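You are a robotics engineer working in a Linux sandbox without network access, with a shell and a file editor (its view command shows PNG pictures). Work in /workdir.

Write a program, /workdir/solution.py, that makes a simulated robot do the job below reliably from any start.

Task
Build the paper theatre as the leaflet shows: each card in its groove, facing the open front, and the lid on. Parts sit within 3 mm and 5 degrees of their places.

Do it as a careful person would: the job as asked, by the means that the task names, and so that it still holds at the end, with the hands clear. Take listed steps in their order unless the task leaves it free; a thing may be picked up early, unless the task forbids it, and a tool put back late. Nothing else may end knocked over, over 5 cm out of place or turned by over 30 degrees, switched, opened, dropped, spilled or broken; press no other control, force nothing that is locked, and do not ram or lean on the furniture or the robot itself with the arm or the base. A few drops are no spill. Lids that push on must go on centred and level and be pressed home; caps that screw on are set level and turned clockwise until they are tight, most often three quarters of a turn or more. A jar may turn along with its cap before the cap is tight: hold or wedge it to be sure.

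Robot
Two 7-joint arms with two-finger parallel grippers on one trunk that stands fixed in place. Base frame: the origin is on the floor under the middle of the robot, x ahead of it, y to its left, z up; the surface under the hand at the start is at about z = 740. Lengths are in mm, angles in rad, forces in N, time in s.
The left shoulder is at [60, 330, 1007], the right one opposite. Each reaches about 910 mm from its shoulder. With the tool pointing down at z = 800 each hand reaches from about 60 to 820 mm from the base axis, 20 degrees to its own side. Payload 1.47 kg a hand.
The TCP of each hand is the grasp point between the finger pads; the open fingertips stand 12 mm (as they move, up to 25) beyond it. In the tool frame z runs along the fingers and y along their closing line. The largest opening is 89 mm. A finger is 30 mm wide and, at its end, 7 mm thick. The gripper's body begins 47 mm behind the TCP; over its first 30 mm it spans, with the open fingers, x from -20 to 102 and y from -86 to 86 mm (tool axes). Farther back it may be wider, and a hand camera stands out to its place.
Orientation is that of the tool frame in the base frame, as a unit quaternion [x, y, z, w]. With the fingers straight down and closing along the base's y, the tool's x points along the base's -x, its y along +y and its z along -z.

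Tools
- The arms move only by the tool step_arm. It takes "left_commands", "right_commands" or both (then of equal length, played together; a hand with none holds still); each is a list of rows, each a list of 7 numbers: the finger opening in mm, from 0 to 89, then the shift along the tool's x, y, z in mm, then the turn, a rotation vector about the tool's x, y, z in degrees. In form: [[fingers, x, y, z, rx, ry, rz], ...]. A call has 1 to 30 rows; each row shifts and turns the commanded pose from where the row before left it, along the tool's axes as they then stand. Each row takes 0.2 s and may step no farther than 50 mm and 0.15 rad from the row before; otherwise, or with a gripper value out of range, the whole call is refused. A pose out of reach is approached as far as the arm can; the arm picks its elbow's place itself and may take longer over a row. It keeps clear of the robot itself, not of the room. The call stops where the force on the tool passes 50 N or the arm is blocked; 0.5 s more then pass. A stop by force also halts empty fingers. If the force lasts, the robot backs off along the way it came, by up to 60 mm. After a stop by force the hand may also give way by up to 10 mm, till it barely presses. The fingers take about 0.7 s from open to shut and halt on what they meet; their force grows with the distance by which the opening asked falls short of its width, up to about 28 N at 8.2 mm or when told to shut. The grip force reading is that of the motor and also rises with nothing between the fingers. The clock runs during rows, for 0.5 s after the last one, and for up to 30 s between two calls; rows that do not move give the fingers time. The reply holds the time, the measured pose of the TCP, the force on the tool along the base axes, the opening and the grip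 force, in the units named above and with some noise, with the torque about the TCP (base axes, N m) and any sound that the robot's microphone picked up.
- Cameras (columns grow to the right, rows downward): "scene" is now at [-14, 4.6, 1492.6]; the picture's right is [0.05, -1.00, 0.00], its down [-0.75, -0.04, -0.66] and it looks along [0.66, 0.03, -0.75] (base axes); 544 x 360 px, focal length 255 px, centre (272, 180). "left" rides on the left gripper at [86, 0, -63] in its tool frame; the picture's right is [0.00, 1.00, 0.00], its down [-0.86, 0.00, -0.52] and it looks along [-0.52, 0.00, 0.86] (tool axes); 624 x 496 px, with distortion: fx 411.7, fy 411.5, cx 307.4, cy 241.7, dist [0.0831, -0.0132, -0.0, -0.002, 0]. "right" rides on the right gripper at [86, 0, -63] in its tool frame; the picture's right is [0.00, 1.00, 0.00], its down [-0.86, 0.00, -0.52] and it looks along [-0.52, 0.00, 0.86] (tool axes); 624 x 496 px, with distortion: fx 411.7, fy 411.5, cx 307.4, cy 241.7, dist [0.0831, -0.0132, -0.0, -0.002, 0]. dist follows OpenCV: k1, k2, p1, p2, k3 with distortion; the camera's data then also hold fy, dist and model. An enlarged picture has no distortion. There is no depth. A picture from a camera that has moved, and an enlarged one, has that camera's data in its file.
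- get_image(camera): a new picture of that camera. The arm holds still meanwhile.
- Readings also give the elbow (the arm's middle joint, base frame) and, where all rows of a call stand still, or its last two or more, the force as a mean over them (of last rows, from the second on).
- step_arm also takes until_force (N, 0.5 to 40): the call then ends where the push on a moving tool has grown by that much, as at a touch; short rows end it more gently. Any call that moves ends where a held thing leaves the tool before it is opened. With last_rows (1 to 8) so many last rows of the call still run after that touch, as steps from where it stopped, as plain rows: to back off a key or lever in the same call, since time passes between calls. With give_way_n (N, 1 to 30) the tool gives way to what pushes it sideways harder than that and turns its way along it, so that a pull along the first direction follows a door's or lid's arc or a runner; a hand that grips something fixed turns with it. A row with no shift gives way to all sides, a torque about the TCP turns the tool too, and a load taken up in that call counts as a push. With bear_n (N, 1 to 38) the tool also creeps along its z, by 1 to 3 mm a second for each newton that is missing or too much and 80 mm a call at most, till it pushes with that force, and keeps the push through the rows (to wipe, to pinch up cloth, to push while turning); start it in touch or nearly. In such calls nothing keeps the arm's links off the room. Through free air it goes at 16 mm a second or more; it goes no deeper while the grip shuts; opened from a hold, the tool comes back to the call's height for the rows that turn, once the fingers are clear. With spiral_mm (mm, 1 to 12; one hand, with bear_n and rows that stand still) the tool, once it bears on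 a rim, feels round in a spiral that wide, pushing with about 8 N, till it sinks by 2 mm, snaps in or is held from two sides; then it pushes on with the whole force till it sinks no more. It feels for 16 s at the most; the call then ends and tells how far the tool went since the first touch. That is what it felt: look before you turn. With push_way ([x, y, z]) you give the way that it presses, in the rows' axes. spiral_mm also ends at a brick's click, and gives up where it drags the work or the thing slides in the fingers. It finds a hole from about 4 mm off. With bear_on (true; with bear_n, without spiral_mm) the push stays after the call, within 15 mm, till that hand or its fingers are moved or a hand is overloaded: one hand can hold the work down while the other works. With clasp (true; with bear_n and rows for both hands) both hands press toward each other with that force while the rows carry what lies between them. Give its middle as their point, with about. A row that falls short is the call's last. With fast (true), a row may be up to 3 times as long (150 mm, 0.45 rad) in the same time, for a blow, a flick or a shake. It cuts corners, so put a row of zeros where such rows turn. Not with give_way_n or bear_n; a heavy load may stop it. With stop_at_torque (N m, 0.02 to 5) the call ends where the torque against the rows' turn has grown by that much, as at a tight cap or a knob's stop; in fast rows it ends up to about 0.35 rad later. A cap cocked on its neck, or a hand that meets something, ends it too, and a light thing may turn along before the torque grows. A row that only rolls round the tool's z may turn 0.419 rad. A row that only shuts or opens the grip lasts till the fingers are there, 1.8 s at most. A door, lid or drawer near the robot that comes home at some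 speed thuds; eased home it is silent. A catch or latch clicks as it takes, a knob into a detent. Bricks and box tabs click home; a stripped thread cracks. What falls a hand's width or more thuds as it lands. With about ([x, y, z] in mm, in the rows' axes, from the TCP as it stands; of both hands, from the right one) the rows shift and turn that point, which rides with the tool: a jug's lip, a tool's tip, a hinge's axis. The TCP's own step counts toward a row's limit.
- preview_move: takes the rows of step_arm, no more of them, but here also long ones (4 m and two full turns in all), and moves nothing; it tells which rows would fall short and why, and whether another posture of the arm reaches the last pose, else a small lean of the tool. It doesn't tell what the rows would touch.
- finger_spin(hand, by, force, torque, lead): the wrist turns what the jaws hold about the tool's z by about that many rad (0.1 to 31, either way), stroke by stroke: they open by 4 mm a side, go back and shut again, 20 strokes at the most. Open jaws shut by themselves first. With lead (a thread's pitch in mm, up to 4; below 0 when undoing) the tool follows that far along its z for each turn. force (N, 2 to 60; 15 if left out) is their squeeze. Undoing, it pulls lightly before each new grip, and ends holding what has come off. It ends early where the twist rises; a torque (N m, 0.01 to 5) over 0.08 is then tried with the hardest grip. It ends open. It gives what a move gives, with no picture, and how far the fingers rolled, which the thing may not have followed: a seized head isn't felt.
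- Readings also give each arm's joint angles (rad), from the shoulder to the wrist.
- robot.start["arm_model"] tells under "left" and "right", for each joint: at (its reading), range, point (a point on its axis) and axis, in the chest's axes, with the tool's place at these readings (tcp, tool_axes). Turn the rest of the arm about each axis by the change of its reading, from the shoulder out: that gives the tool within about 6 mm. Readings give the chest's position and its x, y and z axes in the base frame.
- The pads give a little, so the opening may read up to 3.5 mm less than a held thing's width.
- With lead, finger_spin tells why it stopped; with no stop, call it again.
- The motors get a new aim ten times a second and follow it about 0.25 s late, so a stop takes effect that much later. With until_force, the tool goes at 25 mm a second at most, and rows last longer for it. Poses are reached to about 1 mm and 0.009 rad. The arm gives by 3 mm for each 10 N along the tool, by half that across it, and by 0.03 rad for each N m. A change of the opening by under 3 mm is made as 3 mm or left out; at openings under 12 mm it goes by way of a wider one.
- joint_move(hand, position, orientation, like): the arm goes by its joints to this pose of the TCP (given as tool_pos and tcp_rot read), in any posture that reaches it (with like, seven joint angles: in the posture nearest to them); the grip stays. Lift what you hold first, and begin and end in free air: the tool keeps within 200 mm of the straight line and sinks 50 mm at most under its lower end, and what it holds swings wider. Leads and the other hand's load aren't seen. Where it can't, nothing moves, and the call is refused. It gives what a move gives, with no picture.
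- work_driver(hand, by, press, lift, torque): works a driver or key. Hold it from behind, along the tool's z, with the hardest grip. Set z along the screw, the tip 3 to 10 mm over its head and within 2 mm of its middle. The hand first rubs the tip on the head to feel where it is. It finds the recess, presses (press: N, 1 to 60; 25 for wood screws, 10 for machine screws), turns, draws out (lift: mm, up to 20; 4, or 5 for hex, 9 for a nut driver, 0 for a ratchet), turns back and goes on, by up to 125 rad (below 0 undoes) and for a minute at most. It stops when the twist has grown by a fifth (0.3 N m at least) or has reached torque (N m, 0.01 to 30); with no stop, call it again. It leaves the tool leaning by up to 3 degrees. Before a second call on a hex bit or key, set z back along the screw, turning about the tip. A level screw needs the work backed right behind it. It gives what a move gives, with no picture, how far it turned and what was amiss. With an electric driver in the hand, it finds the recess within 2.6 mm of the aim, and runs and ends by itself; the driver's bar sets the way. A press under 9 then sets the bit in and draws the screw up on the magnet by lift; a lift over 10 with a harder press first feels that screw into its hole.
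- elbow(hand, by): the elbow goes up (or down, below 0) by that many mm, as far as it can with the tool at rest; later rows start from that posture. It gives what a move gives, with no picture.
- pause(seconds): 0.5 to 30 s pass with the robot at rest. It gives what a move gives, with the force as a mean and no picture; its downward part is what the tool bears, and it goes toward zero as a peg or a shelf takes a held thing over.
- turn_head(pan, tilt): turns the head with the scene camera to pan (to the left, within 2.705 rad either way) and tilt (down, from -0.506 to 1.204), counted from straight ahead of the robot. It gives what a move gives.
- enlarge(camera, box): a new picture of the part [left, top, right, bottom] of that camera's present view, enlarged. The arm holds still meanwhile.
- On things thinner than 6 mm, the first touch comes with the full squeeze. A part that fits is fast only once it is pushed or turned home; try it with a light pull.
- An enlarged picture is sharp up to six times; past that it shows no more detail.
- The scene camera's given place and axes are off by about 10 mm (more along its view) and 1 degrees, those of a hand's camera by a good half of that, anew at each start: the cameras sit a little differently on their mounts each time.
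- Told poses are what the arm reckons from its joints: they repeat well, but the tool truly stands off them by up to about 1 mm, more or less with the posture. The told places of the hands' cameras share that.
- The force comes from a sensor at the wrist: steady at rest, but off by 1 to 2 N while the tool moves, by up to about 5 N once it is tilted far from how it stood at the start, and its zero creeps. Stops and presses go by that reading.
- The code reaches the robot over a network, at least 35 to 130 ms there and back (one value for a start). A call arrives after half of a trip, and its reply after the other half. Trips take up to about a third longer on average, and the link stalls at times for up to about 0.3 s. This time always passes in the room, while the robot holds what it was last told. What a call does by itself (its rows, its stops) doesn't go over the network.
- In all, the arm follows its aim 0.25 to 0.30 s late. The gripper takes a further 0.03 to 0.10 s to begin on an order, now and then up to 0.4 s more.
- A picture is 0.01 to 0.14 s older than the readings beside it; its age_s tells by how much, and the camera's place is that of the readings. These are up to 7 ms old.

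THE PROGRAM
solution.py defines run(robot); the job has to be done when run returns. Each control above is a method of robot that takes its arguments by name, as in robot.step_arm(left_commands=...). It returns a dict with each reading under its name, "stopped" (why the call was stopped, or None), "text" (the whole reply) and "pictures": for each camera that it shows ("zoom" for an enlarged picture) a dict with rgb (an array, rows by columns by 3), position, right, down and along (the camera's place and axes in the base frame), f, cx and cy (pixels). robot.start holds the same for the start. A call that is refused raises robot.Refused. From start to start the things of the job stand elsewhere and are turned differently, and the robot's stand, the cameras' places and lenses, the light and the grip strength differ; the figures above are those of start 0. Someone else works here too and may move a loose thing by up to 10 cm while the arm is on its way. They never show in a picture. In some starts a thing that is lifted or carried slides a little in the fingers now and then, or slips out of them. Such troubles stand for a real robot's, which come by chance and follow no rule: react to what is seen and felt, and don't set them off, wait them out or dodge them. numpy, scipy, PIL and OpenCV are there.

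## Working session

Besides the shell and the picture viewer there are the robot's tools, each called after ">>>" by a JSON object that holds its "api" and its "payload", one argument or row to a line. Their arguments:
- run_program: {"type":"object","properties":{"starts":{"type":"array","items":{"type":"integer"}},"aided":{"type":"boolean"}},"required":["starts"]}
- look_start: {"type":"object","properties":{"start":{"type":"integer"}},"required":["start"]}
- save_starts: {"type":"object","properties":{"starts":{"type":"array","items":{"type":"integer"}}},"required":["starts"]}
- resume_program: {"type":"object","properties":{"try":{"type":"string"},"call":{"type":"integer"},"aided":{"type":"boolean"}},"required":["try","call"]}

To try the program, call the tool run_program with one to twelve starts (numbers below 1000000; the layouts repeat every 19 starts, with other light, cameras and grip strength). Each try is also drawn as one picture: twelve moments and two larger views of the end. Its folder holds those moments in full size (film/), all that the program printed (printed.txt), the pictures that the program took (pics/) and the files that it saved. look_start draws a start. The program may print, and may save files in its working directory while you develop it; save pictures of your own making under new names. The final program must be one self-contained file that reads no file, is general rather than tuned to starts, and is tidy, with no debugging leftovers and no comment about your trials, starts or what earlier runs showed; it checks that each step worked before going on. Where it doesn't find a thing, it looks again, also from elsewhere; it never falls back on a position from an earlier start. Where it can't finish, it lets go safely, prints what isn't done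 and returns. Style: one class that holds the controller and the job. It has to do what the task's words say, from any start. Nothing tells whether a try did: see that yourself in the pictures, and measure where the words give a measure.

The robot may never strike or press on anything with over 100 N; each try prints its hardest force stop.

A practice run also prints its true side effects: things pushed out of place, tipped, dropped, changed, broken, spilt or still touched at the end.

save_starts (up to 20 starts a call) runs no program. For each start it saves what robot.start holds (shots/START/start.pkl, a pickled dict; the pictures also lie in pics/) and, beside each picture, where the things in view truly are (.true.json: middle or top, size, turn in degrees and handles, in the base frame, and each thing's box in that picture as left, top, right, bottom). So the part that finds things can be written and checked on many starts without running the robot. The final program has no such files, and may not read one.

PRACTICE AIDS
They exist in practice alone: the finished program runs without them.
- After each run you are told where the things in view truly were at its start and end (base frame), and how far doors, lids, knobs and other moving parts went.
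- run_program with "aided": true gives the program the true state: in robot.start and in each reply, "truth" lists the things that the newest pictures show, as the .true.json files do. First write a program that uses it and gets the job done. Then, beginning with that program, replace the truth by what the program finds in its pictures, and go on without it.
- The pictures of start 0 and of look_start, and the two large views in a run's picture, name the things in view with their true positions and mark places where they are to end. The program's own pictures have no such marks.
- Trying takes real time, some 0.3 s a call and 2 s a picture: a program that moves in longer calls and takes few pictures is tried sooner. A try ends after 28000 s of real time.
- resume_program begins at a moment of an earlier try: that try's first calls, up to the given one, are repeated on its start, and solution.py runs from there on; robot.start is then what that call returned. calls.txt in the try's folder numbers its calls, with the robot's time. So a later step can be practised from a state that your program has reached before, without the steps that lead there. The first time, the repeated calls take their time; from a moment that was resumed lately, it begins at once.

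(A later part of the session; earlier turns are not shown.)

```bash
cd /workdir/dev; cat p2_models.py
```

```text
# The kit, in mm. Every part's x runs along its width, y to its back and z up.
# The case's origin is under its middle, a card's in its middle, the lid's on its top face.
ORDER = ["sky", "mountain", "pine", "cottage", "orchard", "fence", "arch"]
CASE_X, CASE_Y, CASE_Z = 68.6, 55.95, 102.7
WALL_X, WALL_Y, RIB_X, FLOOR = 60.85, 50.1, 56.15, 12.0
GROOVES = [42.0 - 15.0 * i for i in range(7)]
CARD = np.array([60.0, 0.75, 45.0])
LID_X, LID_Y, LID_PLATE, LID_HEIGHT, KNOB = 72.5, 59.7, 4.0, 12.0, 22.0
LID_PLAY = 0.8
LID_HOME = frame(UP * (CASE_Z + LID_PLATE))
PAPER_X, PAPER_Y = 66.5, 53.7
ROSES = [(-50, 31), (10, 42), (-21, -15), (-46, -27), (-6, -33), (23, -23), (22, -38),
         (44, -34), (51, -15)]
BOARD_X, BOARD_Y, BOARD, STAND = 140.0, 150.0, 6.0, 12.0
STANDS = {"big set": {"mountain": (70, -42), "pine": (-70, 39), "orchard": (-70, -116), "arch": (70, 116)},
          "small set": {"sky": (70, 114), "cottage": (75, 19), "fence": (-65, 64)}}
FINGERTIP, PINCH, DEEP = 25.0, 20.0, 10.0
TRAVEL = TABLE + 235.0

# The floor plan on which grasps and slides are tried, and the robot's own body in it.
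PLAN_LOW, PLAN_SIZE, CELL = np.array([-200.0, -800.0]), (650, 950), 2.0
BODY = [((-300, -485, 0), (185, 485, TABLE + 25)), ((-300, -480, 0), (10, 480, 1500)),
        ((0, 230, 0), (160, 430, 1100)), ((0, -430, 0), (160, -230, 1100))]

# What tells a card's top and front: a colour, places (x, z) that have it, places that lack it.
MARKS = {"sky": ("fence", [(26, 20), (29, 15), (-38, 22), (-24, 14), (45, 26)], [(-26, -20), (38, -22)]),
         "mountain": ("mountain", [(-22, 1), (-18, 4), (-14, 7)], [(22, 4), (17, 6), (-30, 22), (25, 22)]),
         "pine": ("pine", [(-13, -14), (-13, -8), (45, -14), (45, -5)], [(13, -14), (-45, -12), (13, 26)]),
         "cottage": ("cottage", [(10, 1), (20, -7), (23, -11)], [(-10, 1), (-20, -6), (-23, -14), (0, 28)]),
         "orchard": ("orchard", [(-42, 3), (-34, 23), (-48, 17)], [(42, 3), (34, 20), (46, 17)]),
         "fence": ("fence", [(-20, -28), (-14, -28)], [(20, -28), (14, -28), (20, 28), (-14, 28)]),
         "arch": ("rose", [(-46, 31), (46, 31), (-36, 36), (36, 36)], [(-46, -31), (46, -31)])}

# Colours as (log red/green, log blue/green).
COLOURS = {"sky": (-0.31, 0.55), "mountain": (0.32, 0.55), "pine": (-0.85, -0.01),
           "cottage": (1.2, 0.23), "orchard": (-0.51, -0.45), "fence": (0.2, -1.07),
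           "rose": (1.05, 0.2), "wood": (0.15, -0.27)}

# How far a pose may be off, in its own axes: three shifts in mm and three turns in degrees.
FIXED = np.full(6, 1e-3)
STANDING = np.array([15, 15, 0.4, 0.2, 0.2, 8])
ROUGH = np.array([15, 15, 8, 1.5, 1.5, 8])
LEANING = np.array([15, 15, 1, 2.5, 0.5, 8])
PINCHED = np.array([5, 1, 5, 1, 4, 1])
SLOTTED = np.array([0.05, 0.2, 5, 0.1, 1, 0.1])
FALLEN = np.array([6, 6, 6, 6, 6, 6])
BY_KNOB = np.array([4, 4, 5, 4, 4, 5])
UNKNOWN_MOUNT = np.array([8, 8, 10, 0.8, 0.8, 0.8])
KNOWN_MOUNT = np.array([3, 3, 3, 0.3, 0.3, 0.3])


def line(start, end, count):
    return np.linspace(start, end, 2 * count + 1)[1::2]


def edge_model(edges, **rest):
    """Samples edges given as (start, end, samples, way to the side with more of the tone)."""
    points = np.vstack([line(a, b, count) for a, b, count, _ in edges])
    counts = [edge[2] for edge in edges]
    along = np.repeat([np.subtract(b, a) / norm(np.subtract(b, a)) for a, b, _, _ in edges], counts, 0)
    toward = np.repeat([np.zeros(3) if edge[3] is None else edge[3] for edge in edges], counts, 0)
    return {"points": points, "along": along, "toward": toward, "channels": np.eye(3), **rest}


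def case_model():
    x, y, z = CASE_X, CASE_Y, CASE_Z
    edges = [((-x, y, z), (x, y, z), 14, None), ((-WALL_X, WALL_Y, z), (WALL_X, WALL_Y, z), 14, None),
             ((-x, y, 0), (x, y, 0), 10, None), ((-x, -y, 0), (x, -y, 0), 10, None),
             ((-RIB_X, -y, FLOOR), (RIB_X, -y, FLOOR), 8, None),
             ((-RIB_X, WALL_Y, FLOOR), (RIB_X, WALL_Y, FLOOR), 6, None)]
    boxes = [((-x, WALL_Y, 0), (x, y, z)), ((-x, -y, 0), (x, y, FLOOR))]
    fine, rib_top, taper = [], z - 0.8, z - 6.0
    for s in (-1, 1):
        edges += [((s * x, -y, z), (s * x, y, z), 14, None), ((s * x, -y, 0), (s * x, y, 0), 10, None),
                  ((s * WALL_X, -y, z), (s * WALL_X, WALL_Y, z), 14, None),
                  ((s * x, -y, 0), (s * x, -y, z), 10, None), ((s * x, y, 0), (s * x, y, z), 10, None),
                  ((s * RIB_X, -y, FLOOR), (s * RIB_X, -y, taper), 8, None),
                  ((s * x, -y, z), (s * WALL_X, -y, z), 2, None)]
        boxes += [np.sort([(s * WALL_X, -y, 0), (s * x, y, z)], 0),
                  np.sort([(s * RIB_X, -y, 0), (s * x, y, taper)], 0)]
        for groove in GROOVES:
            for e in (-1, 1):
                slot, mouth = groove + 1.23 * e, groove + 3.26 * e
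                edges.append(((s * RIB_X, slot, FLOOR), (s * RIB_X, slot, taper), 3, (0, e, 0)))
                fine.append(((s * RIB_X, mouth, rib_top), (s * WALL_X, mouth, rib_top), 1, (0, e, 0)))
            if groove != GROOVES[-1]:
                fine.append(((s * RIB_X, groove - 4, rib_top), (s * RIB_X, groove - 11, rib_top), 1, None))
    model = edge_model(edges + fine, boxes=boxes, tone="light", full=0.35)
    model["bold"] = np.abs(model["toward"]).sum(1) == 0
    return model


def slab_model(half, middle, counts, outward, **rest):
    """A box that shows by its outline; outward is 1 where the tone lies outside it, else -1."""
    edges, faces = [], []
    for axis, count in enumerate(counts):
        along, first, second = np.roll(np.eye(3), -axis, 0)
        for a, b in ((-1, -1), (-1, 1), (1, -1), (1, 1)):
            out = a * first + b * second
            edges.append((middle + (out - along) * half, middle + (out + along) * half, count, out * outward))
            faces += [(a * first, b * second)] * count
    return edge_model(edges, faces=np.array(faces), **rest)


def rectangle(x, y, count):
    corners = [(-x, -y, 0), (x, -y, 0), (x, y, 0), (-x, y, 0)]
    return np.vstack([line(corners[i - 1], corners[i], count) for i in range(4)])


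def board_model(stands):
    half = np.array([BOARD_X, BOARD_Y, BOARD / 2])
    middles = [np.array([x, y, BOARD + STAND / 2]) for x, y in stands.values()]
    boxes = [(UP * half - half, UP * half + half)] + [(m - (31, 9, STAND / 2), m + (31, 9, STAND / 2)) for m in middles]
    probes = [("wood", rectangle(BOARD_X + 12, BOARD_Y + 12, 10), 1.0),
              ("wood", rectangle(BOARD_X - 12, BOARD_Y - 12, 10), -1.0)]
    return slab_model(half, UP * half, (24, 24, 1), 1, boxes=boxes, tone="wood", probes=probes, full=0.7)


def card_model(name, in_stand):
    bars = [line((-58, 0, 39), (58, 0, 39), 10)]
    around = [line((-58, 0, 53), (58, 0, 53), 10)]
    for s in (-1, 1):
        bars += [line((s * 56, 0, -44), (s * 56, 0, 36), 8), line((s * 36, 0, -41), (s * 58, 0, -41), 2)]
        around += [line((s * 67, 0, -40), (s * 67, 0, 45), 8), line((s * 36, 0, -53), (s * 58, 0, -53), 2)]
    window = np.vstack([line((-42, 0, z), (42, 0, z), 6) for z in (-15, 0, 15)])
    probes = [(name, np.vstack(bars), 1.0), (name, np.vstack(around), -0.7)]
    if name == "sky":
        probes = [(name, np.vstack(bars + [window]), 1.0), (name, np.vstack(around), -1.0)]
    if name == "arch":
        probes = [(name, np.vstack(bars), 1.3), (name, np.vstack(around), -0.65), (name, window, -0.65),
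                  ("rose", np.array([(-46, 0, 32), (46, 0, 32)]), 0.4)]
    boxes = [(-CARD, CARD)]
    if in_stand:
        boxes.append(((-31, -9, -46), (31, 9, -33)))
        probes += [("wood", line((-28, -7, -35), (28, -7, -35), 6), 0.5),
                   ("wood", line((-28, -26, -45), (28, -26, -45), 6), -0.5)]
    return slab_model(CARD, 0, (14, 1, 12), -1, boxes=boxes, tone=name, probes=probes,
                      full=0.9 if in_stand else 0.55)


def lid_model():
    edges = []
    for s in (-1, 1):
        edges += [((s * PAPER_X, -PAPER_Y, 0), (s * PAPER_X, PAPER_Y, 0), 24, (s, 0, 0)),
                  ((-PAPER_X, s * PAPER_Y, 0), (PAPER_X, s * PAPER_Y, 0), 28, (0, s, 0))]
    roses = np.c_[ROSES, np.zeros(len(ROSES))]
    bare = np.array([(-25, 35, 0), (-25, 15, 0), (30, 20, 0), (50, 35, 0), (50, 12, 0), (-52, 2, 0)])
    rim = np.vstack([line(a, b, 5) for a, b, _, _ in edges])
    probes = [("rose", roses, 1.0), ("rose", bare, -1.0),
              ("wood", rim * 1.05, 0.3), ("wood", rim * 0.93, -0.3)]
    boxes = [((-LID_X, -LID_Y, -LID_HEIGHT), (LID_X, LID_Y, 0)), ((-12, -12, 0), (12, 12, KNOB + 1))]
    return edge_model(edges, boxes=boxes, tone="warm", probes=probes, full=1.05,
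                      channels=np.array([[1.0], [0.0], [-1.0]]))


def fingertip(opening):
    """How far the fingertips stand beyond the tool's point."""
    return FINGERTIP - 0.0021 * (opening - 15.0) ** 2


def gripper_boxes(opening):
    half, tip = opening / 2, fingertip(opening)
    boxes = [((-40, -45, -200), (40, 45, -47))]
    for s in (-1, 1):
        boxes += [np.sort([(-17, s * half, -50), (17, s * (half + 9), tip + 1)], 0),
                  np.sort([(-17, s * half, -50), (17, s * (half + 18), tip - 14)], 0),
                  np.sort([(-19, s * half, -60), (19, s * (half + 30), tip - 40)], 0)]
    return boxes


def project(view, points):
    """Pixels of points given in the camera's frame."""
    depth = np.maximum(points[..., 2], 1.0)
    x, y = points[..., 0] / depth, points[..., 1] / depth
    k1, k2, p1, p2, k3 = view["dist"]
    r = np.minimum(x * x + y * y, 2.0)
    gain = 1 + r * (k1 + r * (k2 + r * k3))
    bent = [x * gain + 2 * p1 * x * y + p2 * (r + 2 * x * x), y * gain + p1 * (r + 2 * y * y) + 2 * p2 * x * y]
    return np.stack(bent, -1) * view["focal"] + view["centre"]


def sample(image, pixels):
    grid = pixels.reshape(len(pixels), -1, 2).astype(np.float32)
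    values = cv2.remap(image, grid, None, cv2.INTER_LINEAR)
    return values.reshape(pixels.shape[:-1] + image.shape[2:])


def hidden(points, eye, boxes):
    """Which points the boxes hide from the eye."""
    rays = (eye - points)[:, None] + 1e-9
    boxes = np.asarray(boxes, float)
    low = (boxes[:, 0] + 0.25 - points[:, None]) / rays
    high = (boxes[:, 1] - 0.25 - points[:, None]) / rays
    enter, leave = np.minimum(low, high).max(2), np.maximum(low, high).min(2)
    return ((enter < leave) & (leave > 0) & (enter < 1)).any(1)


def white_balance(view):
    """Gains that give the table's wood its usual colour; None where too little of it shows."""
    table = np.mgrid[300:800:10, -450:650:10, TABLE:TABLE + 1].reshape(3, -1).T
    logs = np.log(sample(view["image"], project(view, carry(inv(view["told"]), table))) + 8)
    casts = (logs - logs[:, [1]] - (0.14, 0, -0.23))[logs[:, 1] > 4.2]
    if len(casts) < 600:
        return None
    alike = norm(casts[::10, None] - casts, axis=2) < 0.05
    common_and_warm = alike.sum(1) * np.exp(casts[::10] @ (1.5, 0, -1.5))
    return np.exp(-np.median(casts[alike[common_and_warm.argmax()]], 0))


def tone(view, name):
    """A picture of how much each pixel has of a colour or quality."""
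    if name not in view["tones"]:
        image = view["image"]
        logs = np.log(image + 8)
        red, blue = logs[..., 0] - logs[..., 1], logs[..., 2] - logs[..., 1]
        if name == "light":
            result = logs[..., 1]
        elif name == "warm":
            result = (image[..., 0] - image[..., 2]) / 100
        elif name == "arch":
            bright = np.clip((logs[..., 1] - np.median(logs[..., 1]) + 0.6) / 0.9, 0, 1)
            result = bright * np.clip(2.4 - np.hypot(red, blue) / 0.11, 0, 1)
        elif name == "white":
            wooden = (tone(view, "wood") > 0.5) & (image[..., 1] > 70)
            off = [value - (np.median(value[wooden]) if wooden.any() else usual)
                   for value, usual in ((red, 0.14), (blue, -0.23), (logs[..., 1], 5.0))]
            result = np.clip(2.5 - np.hypot((off[0] + 0.125) / 0.022, (off[1] - 0.2) / 0.04), 0, 1) * (off[2] > -0.6)
            result[image.min(2) > 230] = 1
        else:
            size = norm(COLOURS[name])
            a, b = np.array(COLOURS[name]) / size
            depth, off = (red * a + blue * b) / size, red * b - blue * a
            result = np.clip(depth / 0.3 - 1.2, 0, 1) * np.exp(-(off / 0.24) ** 4)
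        view["tones"][name] = result.astype(np.float32)
    return view["tones"][name]


def edge_field(view, blur):
    """Strength and doubled direction of the edges between wooden surfaces and their ground."""
    light = tone(view, "light")
    dx, dy = (cv2.Sobel(light, cv2.CV_32F, *order) / 8 for order in ((1, 0), (0, 1)))
    power = cv2.GaussianBlur(dx * dx + dy * dy, (0, 0), 1.0) + 0.015 ** 2
    field = np.dstack([dx * dx - dy * dy, 2 * dx * dy]) / power[..., None]
    wooden = cv2.dilate(cv2.GaussianBlur(tone(view, "wood"), (0, 0), 1.5), np.ones((5, 5)))
    return cv2.GaussianBlur(field * wooden[..., None], (0, 0), blur) * blur ** 0.5


def find_edges(view, model, pixels, normals, polarity, reach):
    """Offset along each normal to the likeliest edge within reach, and that edge's weight."""
    steps = np.arange(-reach - 2, reach + 2.01, 0.5)
    tangents = normals[:, ::-1] * (1, -1)
    grid = (pixels[:, None, None] + steps[:, None, None] * normals[:, None, None]
            + np.linspace(-2.5, 2.5, 5)[:, None] * tangents[:, None, None])
    profile = sample(view["image"], grid).mean(2) @ model["channels"]
    slope = norm(profile[:, 2:] - profile[:, :-2], axis=2)[:, 1:-1]
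    shade = sample(tone(view, model["tone"]), grid).mean(2)
    agrees = ((shade[:, 4:] - shade[:, :-4]) * polarity[:, None] > 0.02) | (polarity == 0)[:, None]
    steps, middle = steps[3:-3], slope[:, 1:-1]
    peak = (middle >= slope[:, :-2]) & (middle > slope[:, 2:]) & agrees[:, 1:-1] & (middle > 2)
    score = peak * np.minimum(middle, 10 + 0.15 * middle) * np.exp(-1.5 * (steps / reach) ** 2)
    rows, best = np.arange(len(pixels)), score.argmax(1)
    before, top, after = (slope[rows, best + i] for i in range(3))
    offset = steps[best] + 0.25 * (before - after) / np.minimum(before - 2 * top + after, -1e-6)
    found = score.max(1) > 0
    return np.where(found, offset, 0.0), found * np.minimum(top / 8, 1)


def colour_distance(view, name):
    """Each pixel's distance from a card's colour, in radians; below zero inside that colour."""
    mask = (tone(view, "white" if name == "arch" else name) > 0.45).astype(np.uint8)
    mask = cv2.morphologyEx(mask, cv2.MORPH_OPEN, np.ones((3, 3)))
    outside, inside = (cv2.distanceTransform(part, cv2.DIST_L2, 5) for part in (1 - mask, mask))
    return np.clip(outside - inside, -200, 200) / view["focal"][0]


def fit_outline(field, low, step, seeds):
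    """Card poses whose outlines lie where a distance on a grid is zero, the best first."""
    random = np.random.default_rng(0)
    outline = np.vstack([card_ring(0, 9), card_ring(-7, 4)])

    def cost(places, turns):
        cells = (places[..., None, :] + outline @ turns.swapaxes(-1, -2) - low) / step
        cells = np.clip(cells + 0.5, 0, np.array(field.shape) - 1).astype(int)
        gaps = field[cells[..., 0], cells[..., 1], cells[..., 2]]
        return np.abs(gaps[..., :36]).mean(-1) + np.clip(4 - gaps[..., 36:], 0, 8).mean(-1)

    turns = Rotation.random(4000, random_state=1).as_matrix()
    places = seeds[random.integers(len(seeds), size=4000)] - turns[:, :, 0] * random.uniform(-60, 60, (4000, 1))
    places -= turns[:, :, 2] * CARD[2]
    for reach, count in zip(np.geomspace(16, 1, 36), np.geomspace(600, 30, 36).astype(int)):
        chosen = np.argsort(cost(places, turns))[:count]
        noise = random.normal(size=(count, 24, 6)) * random.uniform(0, reach, (count, 24, 1))
        noise[:, 0] = 0
        swings = Rotation.from_rotvec(noise[..., 3:].reshape(-1, 3) / 50).as_matrix().reshape(count, 24, 3, 3)
        places, turns = places[chosen, None] + noise[..., :3], swings @ turns[chosen, None]
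        best = np.arange(count), cost(places, turns).argmin(1)
        places, turns = places[best], turns[best]
    poses = np.tile(np.eye(4), (len(places), 1, 1))
    poses[:, :3, :3], poses[:, :3, 3] = turns, places
    return poses[np.argsort(cost(places, turns))]


@cache
def hand_outline(opening):
    """Points on the hand's surface, with the layer of the relief that each is tried against."""
    half, tip = opening / 2, fingertip(opening)
    knuckle = 51 + 0.55 * opening - 0.0017 * opening ** 2
    finger = [(half, tip), (half + 3.3, tip), (half + 6.5, tip), (half + 13.5, tip - 8.5),
              (half, tip - 20), (half + 13.5, tip - 25), (half + 17, tip - 44)]
    fine = [(x, s * y, z) for x in np.linspace(-15, 15, 6) for s in (-1, 1) for y, z in finger]
    fine += [(x, y, tip) for x in (-15, 0, 15) for y in np.linspace(-half, half, 7)[1:-1]]
    coarse = [(0, s * y, z) for s in (-1, 1)
              for y, z in np.linspace((half + 20, tip - 50), (knuckle - 5, tip - 64 - opening / 8), 3)]
    coarse += [(0, s * (knuckle - 8), -68) for s in (-1, 1)]
    coarse += [(x, y, z) for y in np.linspace(-44, 44, 6)
               for x, z in ((-16, -50), (2, -50), (20, -50), (-28, -95), (28, -95), (-28, -120), (28, -120))]
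    coarse += [(x, y, z) for y in (-15, 15)
               for x, z in ((-54, -86), (-54, -118), (46, -105), (64, -85), (82, -66), (100, -76))]
    coarse += [(x, y, z) for x, y in product((-32, 32), repeat=2) for z in (-150, -190, -230, -280)]
    coarse += [(x, y, z) for x, y in ((45, 0), (0, 45), (-45, 0), (0, -45)) for z in (-130, -170, -210, -250)]
    return np.array(fine + coarse, np.float32), np.repeat([0, 1], [len(fine), len(coarse)])


def relief_of(solids):
    """Heights over the floor plan, as a fine and a coarse layer, of solids given as (pose, boxes)."""
    heights = np.zeros(PLAN_SIZE, np.float32)
    blocks = [carry(pose, list(product(*np.transpose(box)))) for pose, boxes in solids for box in boxes]
    for corners in sorted(blocks, key=lambda corners: corners[:, 2].max()):
        cells = np.round((corners[:, 1::-1] - PLAN_LOW[::-1]) * 16 / CELL).astype(np.int32)
        cv2.fillConvexPoly(heights, cv2.convexHull(cells), float(corners[:, 2].max()), shift=4)
    return np.array([cv2.dilate(heights, cv2.getStructuringElement(cv2.MORPH_ELLIPSE, (size, size))) + lift
                     for size, lift in ((3, 0), (13, 8))])


def height_at(relief, points, layers=0):
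    cells = np.clip((points[..., :2] - PLAN_LOW) / CELL + 0.5, 0, np.array(PLAN_SIZE) - 1).astype(int)
    return relief[layers, cells[..., 0], cells[..., 1]]


def headroom(relief, poses, points, layers=0):
    """How far the lowest of some points, carried by each of the poses, stays over the relief."""
    points = points @ poses[..., :3, :3].swapaxes(-1, -2) + poses[..., None, :3, 3]
    return (points[..., 2] - height_at(relief, points, layers)).min(-1)


def card_ring(inset, count):
    """Points round a card, that far inside its outline."""
    return rectangle(CARD[0] - inset, CARD[2] - inset, count)[:, [0, 2, 1]]


def heading(way):
    return np.degrees(np.arctan2(way[1], way[0]))


def settled(relief, place, yaw):
    """The pose in which a card comes to rest when it is laid flat over a place."""
    points = carry(upright(place, yaw), np.mgrid[-56:56:13j, -41:41:10j, :1].reshape(3, -1).T)
    points[:, 2] = height_at(relief, points)
    planes = ConvexHull([*points, (*place[:2], -100)]).equations
    planes = planes[planes[:, 2] > 0.01]
    heights = -(planes[:, :2] @ place[:2] + planes[:, 3]) / planes[:, 2]
    flat = upright((*place[:2], heights.min() + CARD[1]), yaw) @ frame(turn=(90, 0, 0))
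    return turned(flat, np.degrees(np.cross(UP, planes[heights.argmin(), :3])))


def card_edge(edge):
    """The middle of a card's top (0) or further edges, with x along the edge and z outward."""
    return frame(turn=(0, 90 * edge, 0)) @ frame((0, 0, CARD[0 if edge % 2 else 2]))


def edge_hold(edge, flip, offset=0.0, skew=0.0, bend=0.0, depth=PINCH, aside=0.0):
    """The tool on a card's edge: skewed within the card's plane, bent out of it, tips at a depth."""
    return (card_edge(edge) @ frame((offset, 0, 0), (0, skew, 0)) @ frame(turn=(-bend, 0, 0))
            @ pointing_down((0, aside, FINGERTIP - depth), flip))


def card_holds():
    """The ways to take a fallen card. A pinch takes an edge between the pads.

    A scoop puts one pad under a raised edge or corner, at an angle to the card.
    """
    holds = []
    for edge, flip in product(range(4), (0, 180)):
        half = CARD[2 if edge % 2 else 0]
        jaws = [(*jaw, depth) for jaw in ((14, 0), (28, 0), (28, -12), (28, 12)) for depth in (PINCH, 8)]
        for offset, skew, (opening, bend, depth) in product(
                np.linspace(10 - half, half - 10, 9), (-40, -20, 0, 20, 40), jaws + [(14, -20, 6), (14, 20, 6)]):
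            cost = abs(offset) / 4 + abs(skew) / 2 + 2 * abs(bend) + (28 - opening) / 2 + 3 * (PINCH - depth)
            holds.append(Hold(cost, opening, depth, 0, edge_hold(edge, flip, offset, skew, bend, depth)))
        spots = [(offset, 0) for offset in np.linspace(-half, half, 11)]
        spots += [(end * half, end * skew) for end in (-1, 1) for skew in (22, 45)]
        for (offset, skew), bend, depth in product(spots, range(12, 48, 5), (14, 10, 7, 5, 3)):
            if depth >= DEEP or (abs(offset) < half - 15 and depth * np.sin(np.radians(bend)) > 1.9):
                cost = 40 + abs(offset) * 3 / depth + abs(skew) / 2 + bend + 200 / depth
                opening = 24 if depth * np.tan(np.radians(bend)) > 11 else 18
                pose = edge_hold(edge, flip, offset, skew, bend, depth, opening / 2 - 0.5)
                holds.append(Hold(cost, opening, depth, CARD[0 if edge % 2 else 2] * 2, pose))
    return holds
```

```bash
cd /workdir/dev; cat p4_vision.py; cat debug.py dbg2.py inj.py x20.py h.py x21.py sm.sh ed.py
```

```text
    # --------------------------------------------------------------- cameras

    def view(self, camera, picture):
        told = frame(picture["position"])
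        axes = np.column_stack([picture[axis] for axis in ("right", "down", "along")])
        told[:3, :3] = Rotation.from_matrix(axes).as_matrix()
        view = {"camera": camera, "told": told, "tones": {},
                "image": cv2.GaussianBlur(picture["rgb"].astype(np.float32), (0, 0), 0.7),
                "focal": np.array([picture["f"], picture.get("fy", picture["f"])]),
                "centre": np.array([picture["cx"], picture["cy"]]) - 0.5,
                "dist": picture.get("dist", np.zeros(5)),
                "grippers": [(self.tool(hand), gripper_boxes(self.state[hand + "_finger_gap"]))
                             for hand in SIDE]}
        if self.gains[camera] is None:
            self.gains[camera] = white_balance(view)
        if self.gains[camera] is not None:
            view["image"] *= self.gains[camera]
        return view

    def look(self, camera):
        return self.view(camera, self.robot.get_image(camera=camera)["pictures"][camera])

    def eye(self, view):
        return view["told"] @ self.mount[view["camera"]]

    def zoom(self, point, width):
        """The scene camera's enlarged view of a field that wide around a point."""
        local = carry(inv(self.eye(self.overview)), point)
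        size = np.array(self.overview["image"].shape[1::-1])
        half = size / size[0] * min(width / 2 * self.overview["focal"][0] / local[2], size[0] / 2)
        middle = np.clip(project(self.overview, local), half, size - half)
        box = [int(round(value)) for value in (*(middle - half), *(middle + half))]
        return self.view("scene", self.robot.enlarge(camera="scene", box=box)["pictures"]["zoom"])

    def unhidden(self, view, eye, points, things):
        """Which points are not hidden by the things or by the grippers."""
        solids = [(at, self.models[thing]["boxes"]) for thing, at in things] + view["grippers"]
        return ~np.any([hidden(carry(inv(at), points), carry(inv(at), eye[:3, 3]), boxes)
                        for at, boxes in solids], 0)

    def scan(self, view, name, guess, span, step, turns, axes, screens):
        """Scores shifts along two axes and turns about the third; gives the peaks, the best first."""
        model, seen = self.models[name], inv(self.eye(view))
        blur = max(0.45 * step * view["focal"][0] / norm(carry(seen, guess[:3, 3])), 1.0)
        line_up = np.arange(-span, span + 0.01, step)
        shifts = np.stack(np.meshgrid(line_up, line_up), -1).reshape(-1, 2) @ axes[:, :2].T
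        moved = (shifts @ seen[:3, :3].T).astype(np.float32)[:, None]
        probes = model.get("probes")
        maps = ([cv2.GaussianBlur(tone(view, colour), (0, 0), blur) for colour, _, _ in probes]
                if probes else edge_field(view, blur))
        results = []
        for turn in turns:
            pose = turned(guess, axes[:, 2] * turn)
            local = seen @ pose
            if probes:
                score = sum(weight * sample(image, project(view, carry(local, points) + moved)).mean(1)
                            for image, (_, points, weight) in zip(maps, probes))
            else:
                shown = self.unhidden(view, self.eye(view), carry(pose, model["points"]), [(name, pose), *screens])
                chosen = np.flatnonzero(shown & (model["bold"] | (blur < 2.5)))[::2]
                if len(chosen) < 8:
                    continue
                points = carry(local, model["points"][chosen])
                way = project(view, points + model["along"][chosen] @ local[:3, :3].T) - project(view, points)
                angle = 2 * np.arctan2(way[:, 1], way[:, 0])
                wanted = -np.column_stack([np.cos(angle), np.sin(angle)])
                score = (sample(maps, project(view, points + moved)) * wanted).sum(2).mean(1)
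            square = score.reshape(len(line_up), -1)
            peaks = np.flatnonzero(square >= cv2.dilate(square, np.ones((5, 5))))
            results += [(score[i], shifted(pose, shifts[i])) for i in peaks[np.argsort(-score[peaks])[:5]]]
        return sorted(results, key=lambda result: -result[0])

    def locate(self, view, name, guess, span, swing, spread, lifts=(0,), axes=np.eye(3), screens=()):
        """Looks for a part within span mm and swing degrees of a guess.

        Gives how sure the find is, from 0 to 1, and the pose that fits the picture best.
        """
        step, tries = (8.0, 30 if name == "case" else 4) if span > 60 else (4.0, 3)
        turns = np.linspace(-swing, swing, 2 * int(np.ceil(swing / (7.5 if swing > 30 else 5.0))) + 1)
        found = self.scan(view, name, guess, 0, 2.0, [0], axes, screens)
        for lift in lifts:
            picked = []
            for _, pose in self.scan(view, name, shifted(guess, axes[:, 2] * lift), span, step, turns, axes, screens):
                if len(picked) < tries and all((apart(other, pose) > (15, 16)).any() for other in picked):
                    picked.append(pose)
                    found += self.scan(view, name, pose, step + 2, 2.0, range(-6, 7, 2), axes, screens)[:1]
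        found = sorted(found, key=lambda result: -result[0])[:4 + len(lifts)]
        best = 0.0, guess
        for (score, pose), reaches in product(found, ((8, 5, 3, 2), (4, 3, 3, 2))):
            if score > 0.65 * found[0][0]:
                (pose,), (share,), _ = self.fit([view], [(name, pose, spread)], reaches=reaches, screens=screens)
                sure = share * min(score / self.models[name]["full"], 1.0)
                best = max(best, (sure, pose), key=lambda result: result[0])
        return best

    def match(self, view, eye, name, pose, things, reach):
        """Pairs the part's edge samples that should be in sight with edges in the picture."""
        model, local = self.models[name], inv(eye) @ pose
        points = model["points"]
        pixels = project(view, carry(local, points))
        shown = ((pixels > reach + 4) & (pixels < np.array(view["image"].shape[1::-1]) - reach - 5)).all(1)
        shown &= self.unhidden(view, eye, carry(pose, points), things)
        if "faces" in model:
            facing = np.einsum("nfk,nk->nf", model["faces"], inv(local)[:3, 3] - points) > 0
            shown &= facing[:, 0] != facing[:, 1]
        if not shown.any():
            return None
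        points, pixels = points[shown], pixels[shown]
        normals = (project(view, carry(local, points + model["along"][shown])) - pixels)[:, ::-1] * (-1, 1)
        normals /= norm(normals, axis=1, keepdims=True) + 1e-9
        toward = project(view, carry(local, points + model["toward"][shown])) - pixels
        offset, weight = find_edges(view, model, pixels, normals, np.sign((toward * normals).sum(1)), reach)
        return points, pixels + offset[:, None] * normals, normals, weight

    def fit(self, views, parts, loose=None, reaches=(8, 5, 3, 2), screens=()):
        """Fits parts, given as (name, pose, spread), and the cameras' mounts to the views' edges.

        Gives the poses, the share of each part's edges that were found, and the mounts.
        Screens are further (name, pose) that only hide things; loose is the mounts' spread.
        """
        cameras = sorted({view["camera"] for view in views})
        origins = [pose for _, pose, _ in parts] + [self.mount[camera] for camera in cameras]
        spread = np.concatenate([spread for _, _, spread in parts]
                                + [(loose or {}).get(camera, FIXED) for camera in cameras])
        change = np.zeros(len(spread))

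        def placed(values):
            return [origin @ frame(v[:3], v[3:]) for origin, v in zip(origins, values.reshape(-1, 6))]

        def eye_of(view, poses):
            return view["told"] @ poses[len(parts) + cameras.index(view["camera"])]

        def misses(values):
            poses = placed(values)
            return np.concatenate([
                ((project(view, carry(inv(eye_of(view, poses)) @ poses[i], points)) - pixels) * normals).sum(1)
                for view, i, (points, pixels, normals, _) in pairs])

        for reach in reaches:
            poses = placed(change)
            things = [(part[0], pose) for part, pose in zip(parts, poses)] + list(screens)
            pairs = [(view, i, self.match(view, eye_of(view, poses), part[0], poses[i], things, reach))
                     for view in views for i, part in enumerate(parts)]
            pairs = [pair for pair in pairs if pair[2] is not None]
            if not pairs:
                return origins[:len(parts)], [0.0] * len(parts), self.mount
            strength = np.concatenate([pair[2][3] for pair in pairs])
            miss = misses(change)
            slopes = np.column_stack([(misses(change + nudge) - miss) / 0.01
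                                      for nudge in np.eye(len(change)) * 0.01])
            step = np.zeros(len(change))
            for scale in (0.5 * reach, 0.35 * reach, 0.25 * reach, 0.25 * reach):
                weight = strength / (1 + ((miss + slopes @ step) / scale) ** 2) ** 2 / 0.5
                step = -np.linalg.solve(slopes.T @ (slopes * weight[:, None]) + np.diag(spread ** -2.0),
                                        slopes.T @ (miss * weight) + change / spread ** 2)
            change += step
        good = (np.abs(misses(change)) < 1.2) & (strength > 0)
        owner = np.concatenate([np.full(len(pair[2][3]), pair[1]) for pair in pairs])
        shares = [good[owner == i].sum() / max((owner == i).sum(), 20) for i in range(len(parts))]
        poses = placed(change)
        return poses[:len(parts)], shares, {**self.mount, **dict(zip(cameras, poses[len(parts):]))}


import pickle, traceback, time
_log = open('log.txt', 'w'); _views = []
def _fmt(a):
    if isinstance(a, np.ndarray) and a.shape == (4, 4): return '<' + ' '.join(f'{v:.2f}' for v in np.r_[a[:3, 3], turn_of(a)]) + '>'
    if isinstance(a, (float, np.floating)): return f'{a:.2f}'
    if isinstance(a, (list, tuple, np.ndarray)): return '[' + ' '.join(_fmt(v) for v in a) + ']'
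    if isinstance(a, dict): return f"view{a['id']}:{a['camera']}" if 'told' in a else '{' + ' '.join(f'{k}:{_fmt(v)}' for k, v in a.items()) + '}'
    return str(a)
def _note(self, *a):
    _log.write(f"{self.state['t']:.1f} #{self.robot.count} " + ' '.join(_fmt(v) for v in a) + '\n'); _log.flush()
Theatre.note = _note
_view = Theatre.view
def _v(self, camera, picture):
    v = _view(self, camera, picture); v['id'] = len(_views)
    _views.append(dict(hand=camera, pic={**picture, 'rgb': cv2.imencode('.png', picture['rgb'])[1]}, mount=dict(self.mount), place=dict(self.place),
                       st={k: x for k, x in self.state.items() if k not in ('pictures', 'truth', 'arm_model', 'text')}))
    return v
Theatre.view = _v
def _wrap(name, args):
    f = getattr(Theatre, name)
    def g(self, *a, **k):
        try: r = f(self, *a, **k)
        except RuntimeError as e:
            if not getattr(e, 'seen', 0): self.note('RAISED', name, e); e.seen = 1
            raise
        self.note(name, *a[:args], '->', r); return r
    setattr(Theatre, name, g)
for _n, _k in dict(locate=2, grip=2, search_views=0, find_fallen=1, pick_up=0, read_faces=0, hand_over=0, measure_table=0, plan_route=0, next_stroke=0, draw_near=0, card_is_seated=1, **globals().get('TRACE', {})).items():
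    if hasattr(Theatre, _n): _wrap(_n, _k)
class _Robot:
    def __init__(self, robot): self._r = robot; self.count = 0; self.start = robot.start; self.Refused = robot.Refused
    def __getattr__(self, name):
        f = getattr(self._r, name)
        def g(**k):
            r = f(**k); self.count += 1
            if r.get('stopped'): _log.write(f"   STOP #{self.count} {name}: {r['stopped'][:75]} F {r.get('left_wrist_force')} {r.get('right_wrist_force')} T {r.get('left_torque')} {r.get('right_torque')} gap {r.get('left_finger_gap')} {r.get('right_finger_gap')}\n")
            for key in r:
                if 'sound' in key and r[key]: _log.write(f"   SOUND #{self.count} {r[key]}\n")
            return r
        return g
_run = run
def run(robot):
    t0 = time.time()
    try: _run(_Robot(robot))
    except Exception:
        _log.write(traceback.format_exc()); print(traceback.format_exc().splitlines()[-1])
    _log.write(f'real {time.time()-t0:.0f}\n'); _log.flush()
    pickle.dump(_views, open('views.pkl', 'wb'))

_n0 = Theatre.note
def _n1(self, *a):
    if a[0] == 'grasp' and a[1]:
        h, x = a[1]; a = ('grasp', h, f'o{x.opening} d{x.depth} b{x.scoop}', x.pose)
    if a[0] == 'raised':
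        self.look(a[1]); a = ('raised', [(th['name'], th['centre'], th['tilt']) for th in self.state.get('truth') or [] if 'card' in th['name'] and th['tilt'] > 3])
    _n0(self, *a)
Theatre.note = _n1

def _inject(plan_fn):
    line_up, play = Theatre.line_up, Theatre.play
    def lu(self, hand, name, held, goal):
        if not hasattr(self, 'todo'):
            self.rng = np.random.default_rng(int(abs(self.robot.start['left_tool_pos'][0]) * 10)); self.todo = plan_fn(self.rng); self.note('PLAN', list(self.todo))
        if name in self.todo: self.todo.remove(name); self.armed = name
        return line_up(self, hand, name, held, goal)
    def pl(self, hand, rows, **o):
        name = getattr(self, 'armed', None)
        if not name: return play(self, hand, rows, **o)
        self.armed = None; n = len(rows) - 2; k = int(self.rng.integers(int(n * (LOW if name != "lid" else 0)), max(1, int(n * SHARE)) + 1))
        rows = [list(r) for r in rows + self.still(hand, 3)]
        for r in rows[k:]: r[0] = 45.0 if name == 'lid' else 14.0
        play(self, hand, rows[:k + 3]); self.rest(1.0); play(self, hand, self.still(hand, 4))
        self.note('INJECT', name, f'{k}/{n}', self.tool(hand)[:3, 3]); return False
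    Theatre.line_up, Theatre.play = lu, pl
_ff = Theatre.find_fallen
def _ff2(self, name):
    r = _ff(self, name); th = [t for t in self.state.get('truth') or [] if name in t['name']]
    if th: self.note('  true', th[0]['centre'], th[0]['yaw'], th[0]['tilt'], 'found', r[:3, 3], heading(r[:3, 0]), np.degrees(np.arccos(r[2, 1])))
    return r
Theatre.find_fallen = _ff2
LOW, SHARE = 0.2, 1.0
_inject(lambda rng: [str(n) for n in rng.choice(ORDER, 3, replace=False)])

import glob
def resumed(robot, name, index):
    d = sorted(glob.glob(f'/workdir/runs/{name}*'))[-1]
    l = pickle.load(open(d + '/views.pkl', 'rb'))[index]
    st = dict(robot.start)
    if 'arm_model' not in st: st['arm_model'] = pickle.load(open('/workdir/shots/0/start.pkl', 'rb'))['arm_model']
    robot.start = st
    t = Theatre(robot); t.mount = dict(l['mount']); t.place = dict(l['place'])
    t.opening = {h: (0.0 if st[h + '_finger_gap'] < 4 else round(st[h + '_finger_gap'])) for h in SIDE}
    t.overview = t.look('scene')
    return t
def true(t, name):
    for th in t.state.get('truth', []) or []:
        if name in th['name']: return {k: th[k] for k in ('centre', 'yaw', 'tilt', 'foot_top_z') if k in th}
def touch(t, h, x, y, yaw, op, force=3, tilt=(0, 0, 0), z=740, down=6):
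    t.opening[h] = op
    tip = 25 - 0.0021 * (op - 15) ** 2
    def at(d): return turned(pointing_down((x, y, z + tip + d), yaw), tilt, (x, y, z + d))
    t.travel(h, at(12 + 0.3 * norm(tilt)))
    t.move(h, at(-down), step=1.5, until=3)
    if force: t.play(h, t.still(h, 5), bear_n=force)
    t.note('touch', op, t.tool(h), t.state[h + '_wrist_force']); t.track(h, t.tool(h))
def up(t, h, name=None):
    t.track(h, t.tool(h)); t.move(h, shifted(t.tool(h), UP * 60))
    if name: t.zoom(t.tool(h)[:3, 3] - UP * 80, 500); t.note(name, true(t, name))
def slide(t, h, shift, force, step=10, parts=2):
    for i in range(parts):
        o = {'bear_n': force} if force else {}
        t.play(h, t.rows(h, [shifted(t.aim[h], np.array(shift) / parts)], step), **o)
        t.aim[h] = shifted(t.aim[h], np.array(shift) / parts); t.track(h, t.aim[h])
        t.note('  slid', t.tool(h)[:3, 3], t.state[h + '_wrist_force'])
def scoop(t, h, near, yaw, L, flip, push, gap=40.0, t0=3.0, t1=20.0, over=0.2, floor=740.0, step=4, shots=()):
    """near: middle of the near edge; yaw: frame whose +y is the push direction."""
    t.opening[h] = gap
    tip = 25 - 0.0021 * (gap - 15) ** 2
    E = upright((*near, floor), yaw)
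    def at(y, z, tilt): return E @ frame((0, y, z), (tilt, 0, 0)) @ pointing_down((0, gap / 2, tip), 180 * flip)
    t.travel(h, at(-8, 12, t0))
    t.move(h, at(-8, -6, t0), step=1.5, until=3)
    t.play(h, t.still(h, 5), bear_n=1.5); t.track(h, t.tool(h))
    P = lambda: carry(inv(E) @ t.tool(h), (0, gap / 2 * (1 if flip else -1), tip))
    t.note('down', P(), t.state[h + '_wrist_force'])
    z0 = P()[2]
    t.play(h, t.rows(h, [at(push, P()[2], t0)], 3), bear_n=1.5); t.track(h, t.tool(h))
    t.note(' push', P(), t.state[h + '_wrist_force']); z0 = P()[2]
    y0 = P()[1]
    way = []
    for a in np.radians(np.arange(2, 41, 2)):
        way.append(at(y0 + L * (1 - np.cos(a)) + over * L * np.sin(a), z0 + L * np.sin(a), t0 + (t1 - t0) * min(a / 0.5, 1)))
    t.move(h, *way, step=step); t.note('arc', P(), t.state[h + '_wrist_force'])
    t.zoom(carry(E, (0, y0 + 45, 40)), 300); t.look(h)
    a = np.radians(90 - t1); y1 = y0 + L + over * L * 0.4
    t.move(h, at(y1 - (L - 20) * np.cos(a) - 10, z0 + (L - 20) * np.sin(a), t1), step=4); t.note('up', P(), t.state[h + '_wrist_force'])
    t.zoom(carry(E, (0, y0 + 45, 40)), 300); t.look(h)
    t.grip(h, 0.0); t.note('shut', t.state[h + '_wrist_force'])
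    t.move(h, shifted(t.tool(h), UP * 40), step=10)
    t.zoom(carry(E, (0, y0 + 45, 40)), 300); t.look(h)
def push(t, h, card, edge, length, radius=None, op=60.0, force=6, step=8, floor=740.0, pitch=2.0):
    """card: flat frame (x width, y toward top); edge: 0..3 quarter turns of the push direction from +x."""
    half = (60, 45)[edge % 2]; t.opening[h] = op; tip = 25 - 0.0021 * (op - 15) ** 2
    F = card @ frame(turn=(0, 0, 90 * edge))
    def moved(s): return F @ (frame((s, 0, 0)) if radius is None or s < 0 else frame((0, radius, 0), (0, 0, np.degrees(s / radius))) @ frame((0, -radius, 0)))
    holds = [frame((-half, 0, 0), (0, pitch, 0)) @ pointing_down((-15, 0, tip), f) for f in (0, 180)]
    hold = min(holds, key=lambda q: max(abs(t.split(h, moved(s) @ q)[1]) for s in (0, length)))
    start = moved(-7) @ hold
    t.travel(h, shifted(start, UP * 12)); t.move(h, shifted(start, UP * -6), step=1.5, until=3)
    t.play(h, t.still(h, 4), bear_n=force); t.track(h, t.tool(h)); dz = t.aim[h][2, 3] - start[2, 3]
    t.note('down', dz, t.state[h + '_wrist_force'])
    t.play(h, t.rows(h, [shifted(moved(s) @ hold, UP * dz) for s in np.linspace(0, length, int(length / step) + 1)], step + 4) + t.still(h), bear_n=force)
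    t.note('pushed', t.state[h + '_wrist_force'], inv(moved(length) @ hold) @ t.tool(h)); t.track(h, t.tool(h))
    t.move(h, t.aim[h] @ frame((0, 0, -3)), shifted(t.aim[h], UP * 120))
    t.look(h)
    return moved(length) @ frame(turn=(0, 0, -90 * edge))
def stock(t, start, name):
    import json
    tr = {}
    for c in ('scene', 'left', 'right'):
        for th in json.load(open(f'/workdir/shots/{start % 19}/pics/000_{c}.true.json'))['things']: tr[th['name'].replace(' card', '').replace('theatre ', '')] = th
    for b, names in STANDS.items():
        n = [n for n in names if n in tr][0]; t.place.setdefault(b, upright((*tr[n]['centre'][:2], TABLE), tr[n]['yaw']) @ frame((-names[n][0], -names[n][1], 0)))
    t.place.setdefault('lid', upright((*tr['lid']['centre'][:2], 758), tr['lid']['yaw']))
    t.waiting = ORDER[ORDER.index(name):]
    for n in ORDER[:ORDER.index(name)]: t.models["case"]["boxes"].append(carry(t.seat(n), [-CARD, CARD]))

def _run(robot):
    t = resumed(robot, '070_start344', 100); h = 'left'; t.opening[h] = 0.0
    t.track(h, t.tool(h)); start = shifted(t.tool(h), -2.2 * UP)
    def log(tag): print(tag, np.round(t.tool(h)[:3, 3], 1), np.round(apart(t.aim[h], t.tool(h)), 1), t.state['left_wrist_force'], t.state['left_joint angles'], t.state['stopped'])
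    for way, lean in (((-0.55, 0.83, 0), 0), ((-0.55, 0.83, 0), 0), ((-0.55, 0.83, 0), 15)):
        p = turned(start, (0, lean, 0), start[:3, 3] - UP * 25)
        try:
            t.move(h, shifted(p, UP * 14)); t.move(h, shifted(p, UP * -5), step=1.5, until=3); p = shifted(t.tool(h), UP * -2.2); log('touch')
            t.move(h, p, shifted(p, np.array(way) * 100), step=2.5); log('end')
        except RuntimeError as e: log(e); print(t.state['text'][:300])
        try: t.move(h, t.aim[h] @ frame((0, 0, -25)), step=5)
        except RuntimeError as e: log(e)
#!/bin/bash
# summary of a batch: ./sm.sh 036
for d in /workdir/runs/$1_*; do python3 - $d <<'P'
import sys,re
L=open(sys.argv[1]+'/log.txt').read().splitlines(); out=sys.argv[1].split('/')[-1]+':'
for l in L:
    w=l.split()
    if len(w)<3: continue
    if w[2]=='INJECT': out+=f'\n  {w[1]} {w[3]} {w[4]}:'
    elif w[2]=='find_fallen' and (not out.endswith(')')) and '<' in l: p=[float(x) for x in l[l.rindex('<')+1:].split()[:3]]; last=f' ({p[0]:.0f},{p[1]:.0f},{p[2]-740:.0f})'; out+=last if out[-1] in ':-.' else ''
    elif w[2]=='grasp' and w[3]!='None': out+=f' {w[3][0]}{w[5]}{"p" if w[6]=="b0" else "s"}'
    elif w[2]=='pick_up': out+='+' if w[-1]=='True' else '-'
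    elif w[2]=='plan_route': out+=f' plan{l.count(chr(91))-1}'
    elif w[2]=='touched': out+=' D' if w[3]=='True' and abs(float(w[4]))<4 else ' d?'
    elif w[2]=='hand_over': out+=' H'
    elif w[2]=='card_is_seated' and out[-1] not in ':.' and w[-1]=='True': out+=' seated.'
    elif w[2]=='RAISED': out+=f' [{w[1]} '+' '.join(w[4:])+']'
    elif w[2:4]==['fallen','lid']: out+=f' lid?{w[4]},{w[5]}'
    elif w[2:4]==['lid','on']: out+=f' on:{w[4]}'
    elif 'Error' in l and 'raise' not in l: out+=' '+l
    elif 'limit' in l or ('STOP' in l and 'by as much' not in l and 'left the' not in l): out+=' !'+w[1]
print(out)
P
done
def sub(f,a,b):
    s=open(f).read(); assert s.count(a)==1,(f,a,s.count(a)); open(f,'w').write(s.replace(a,b))
def between(f,a,b,new):
    s=open(f).read(); i=s.index(a); j=s.index(b,i) if b else len(s); open(f,'w').write(s[:i]+new+s[j:])
```

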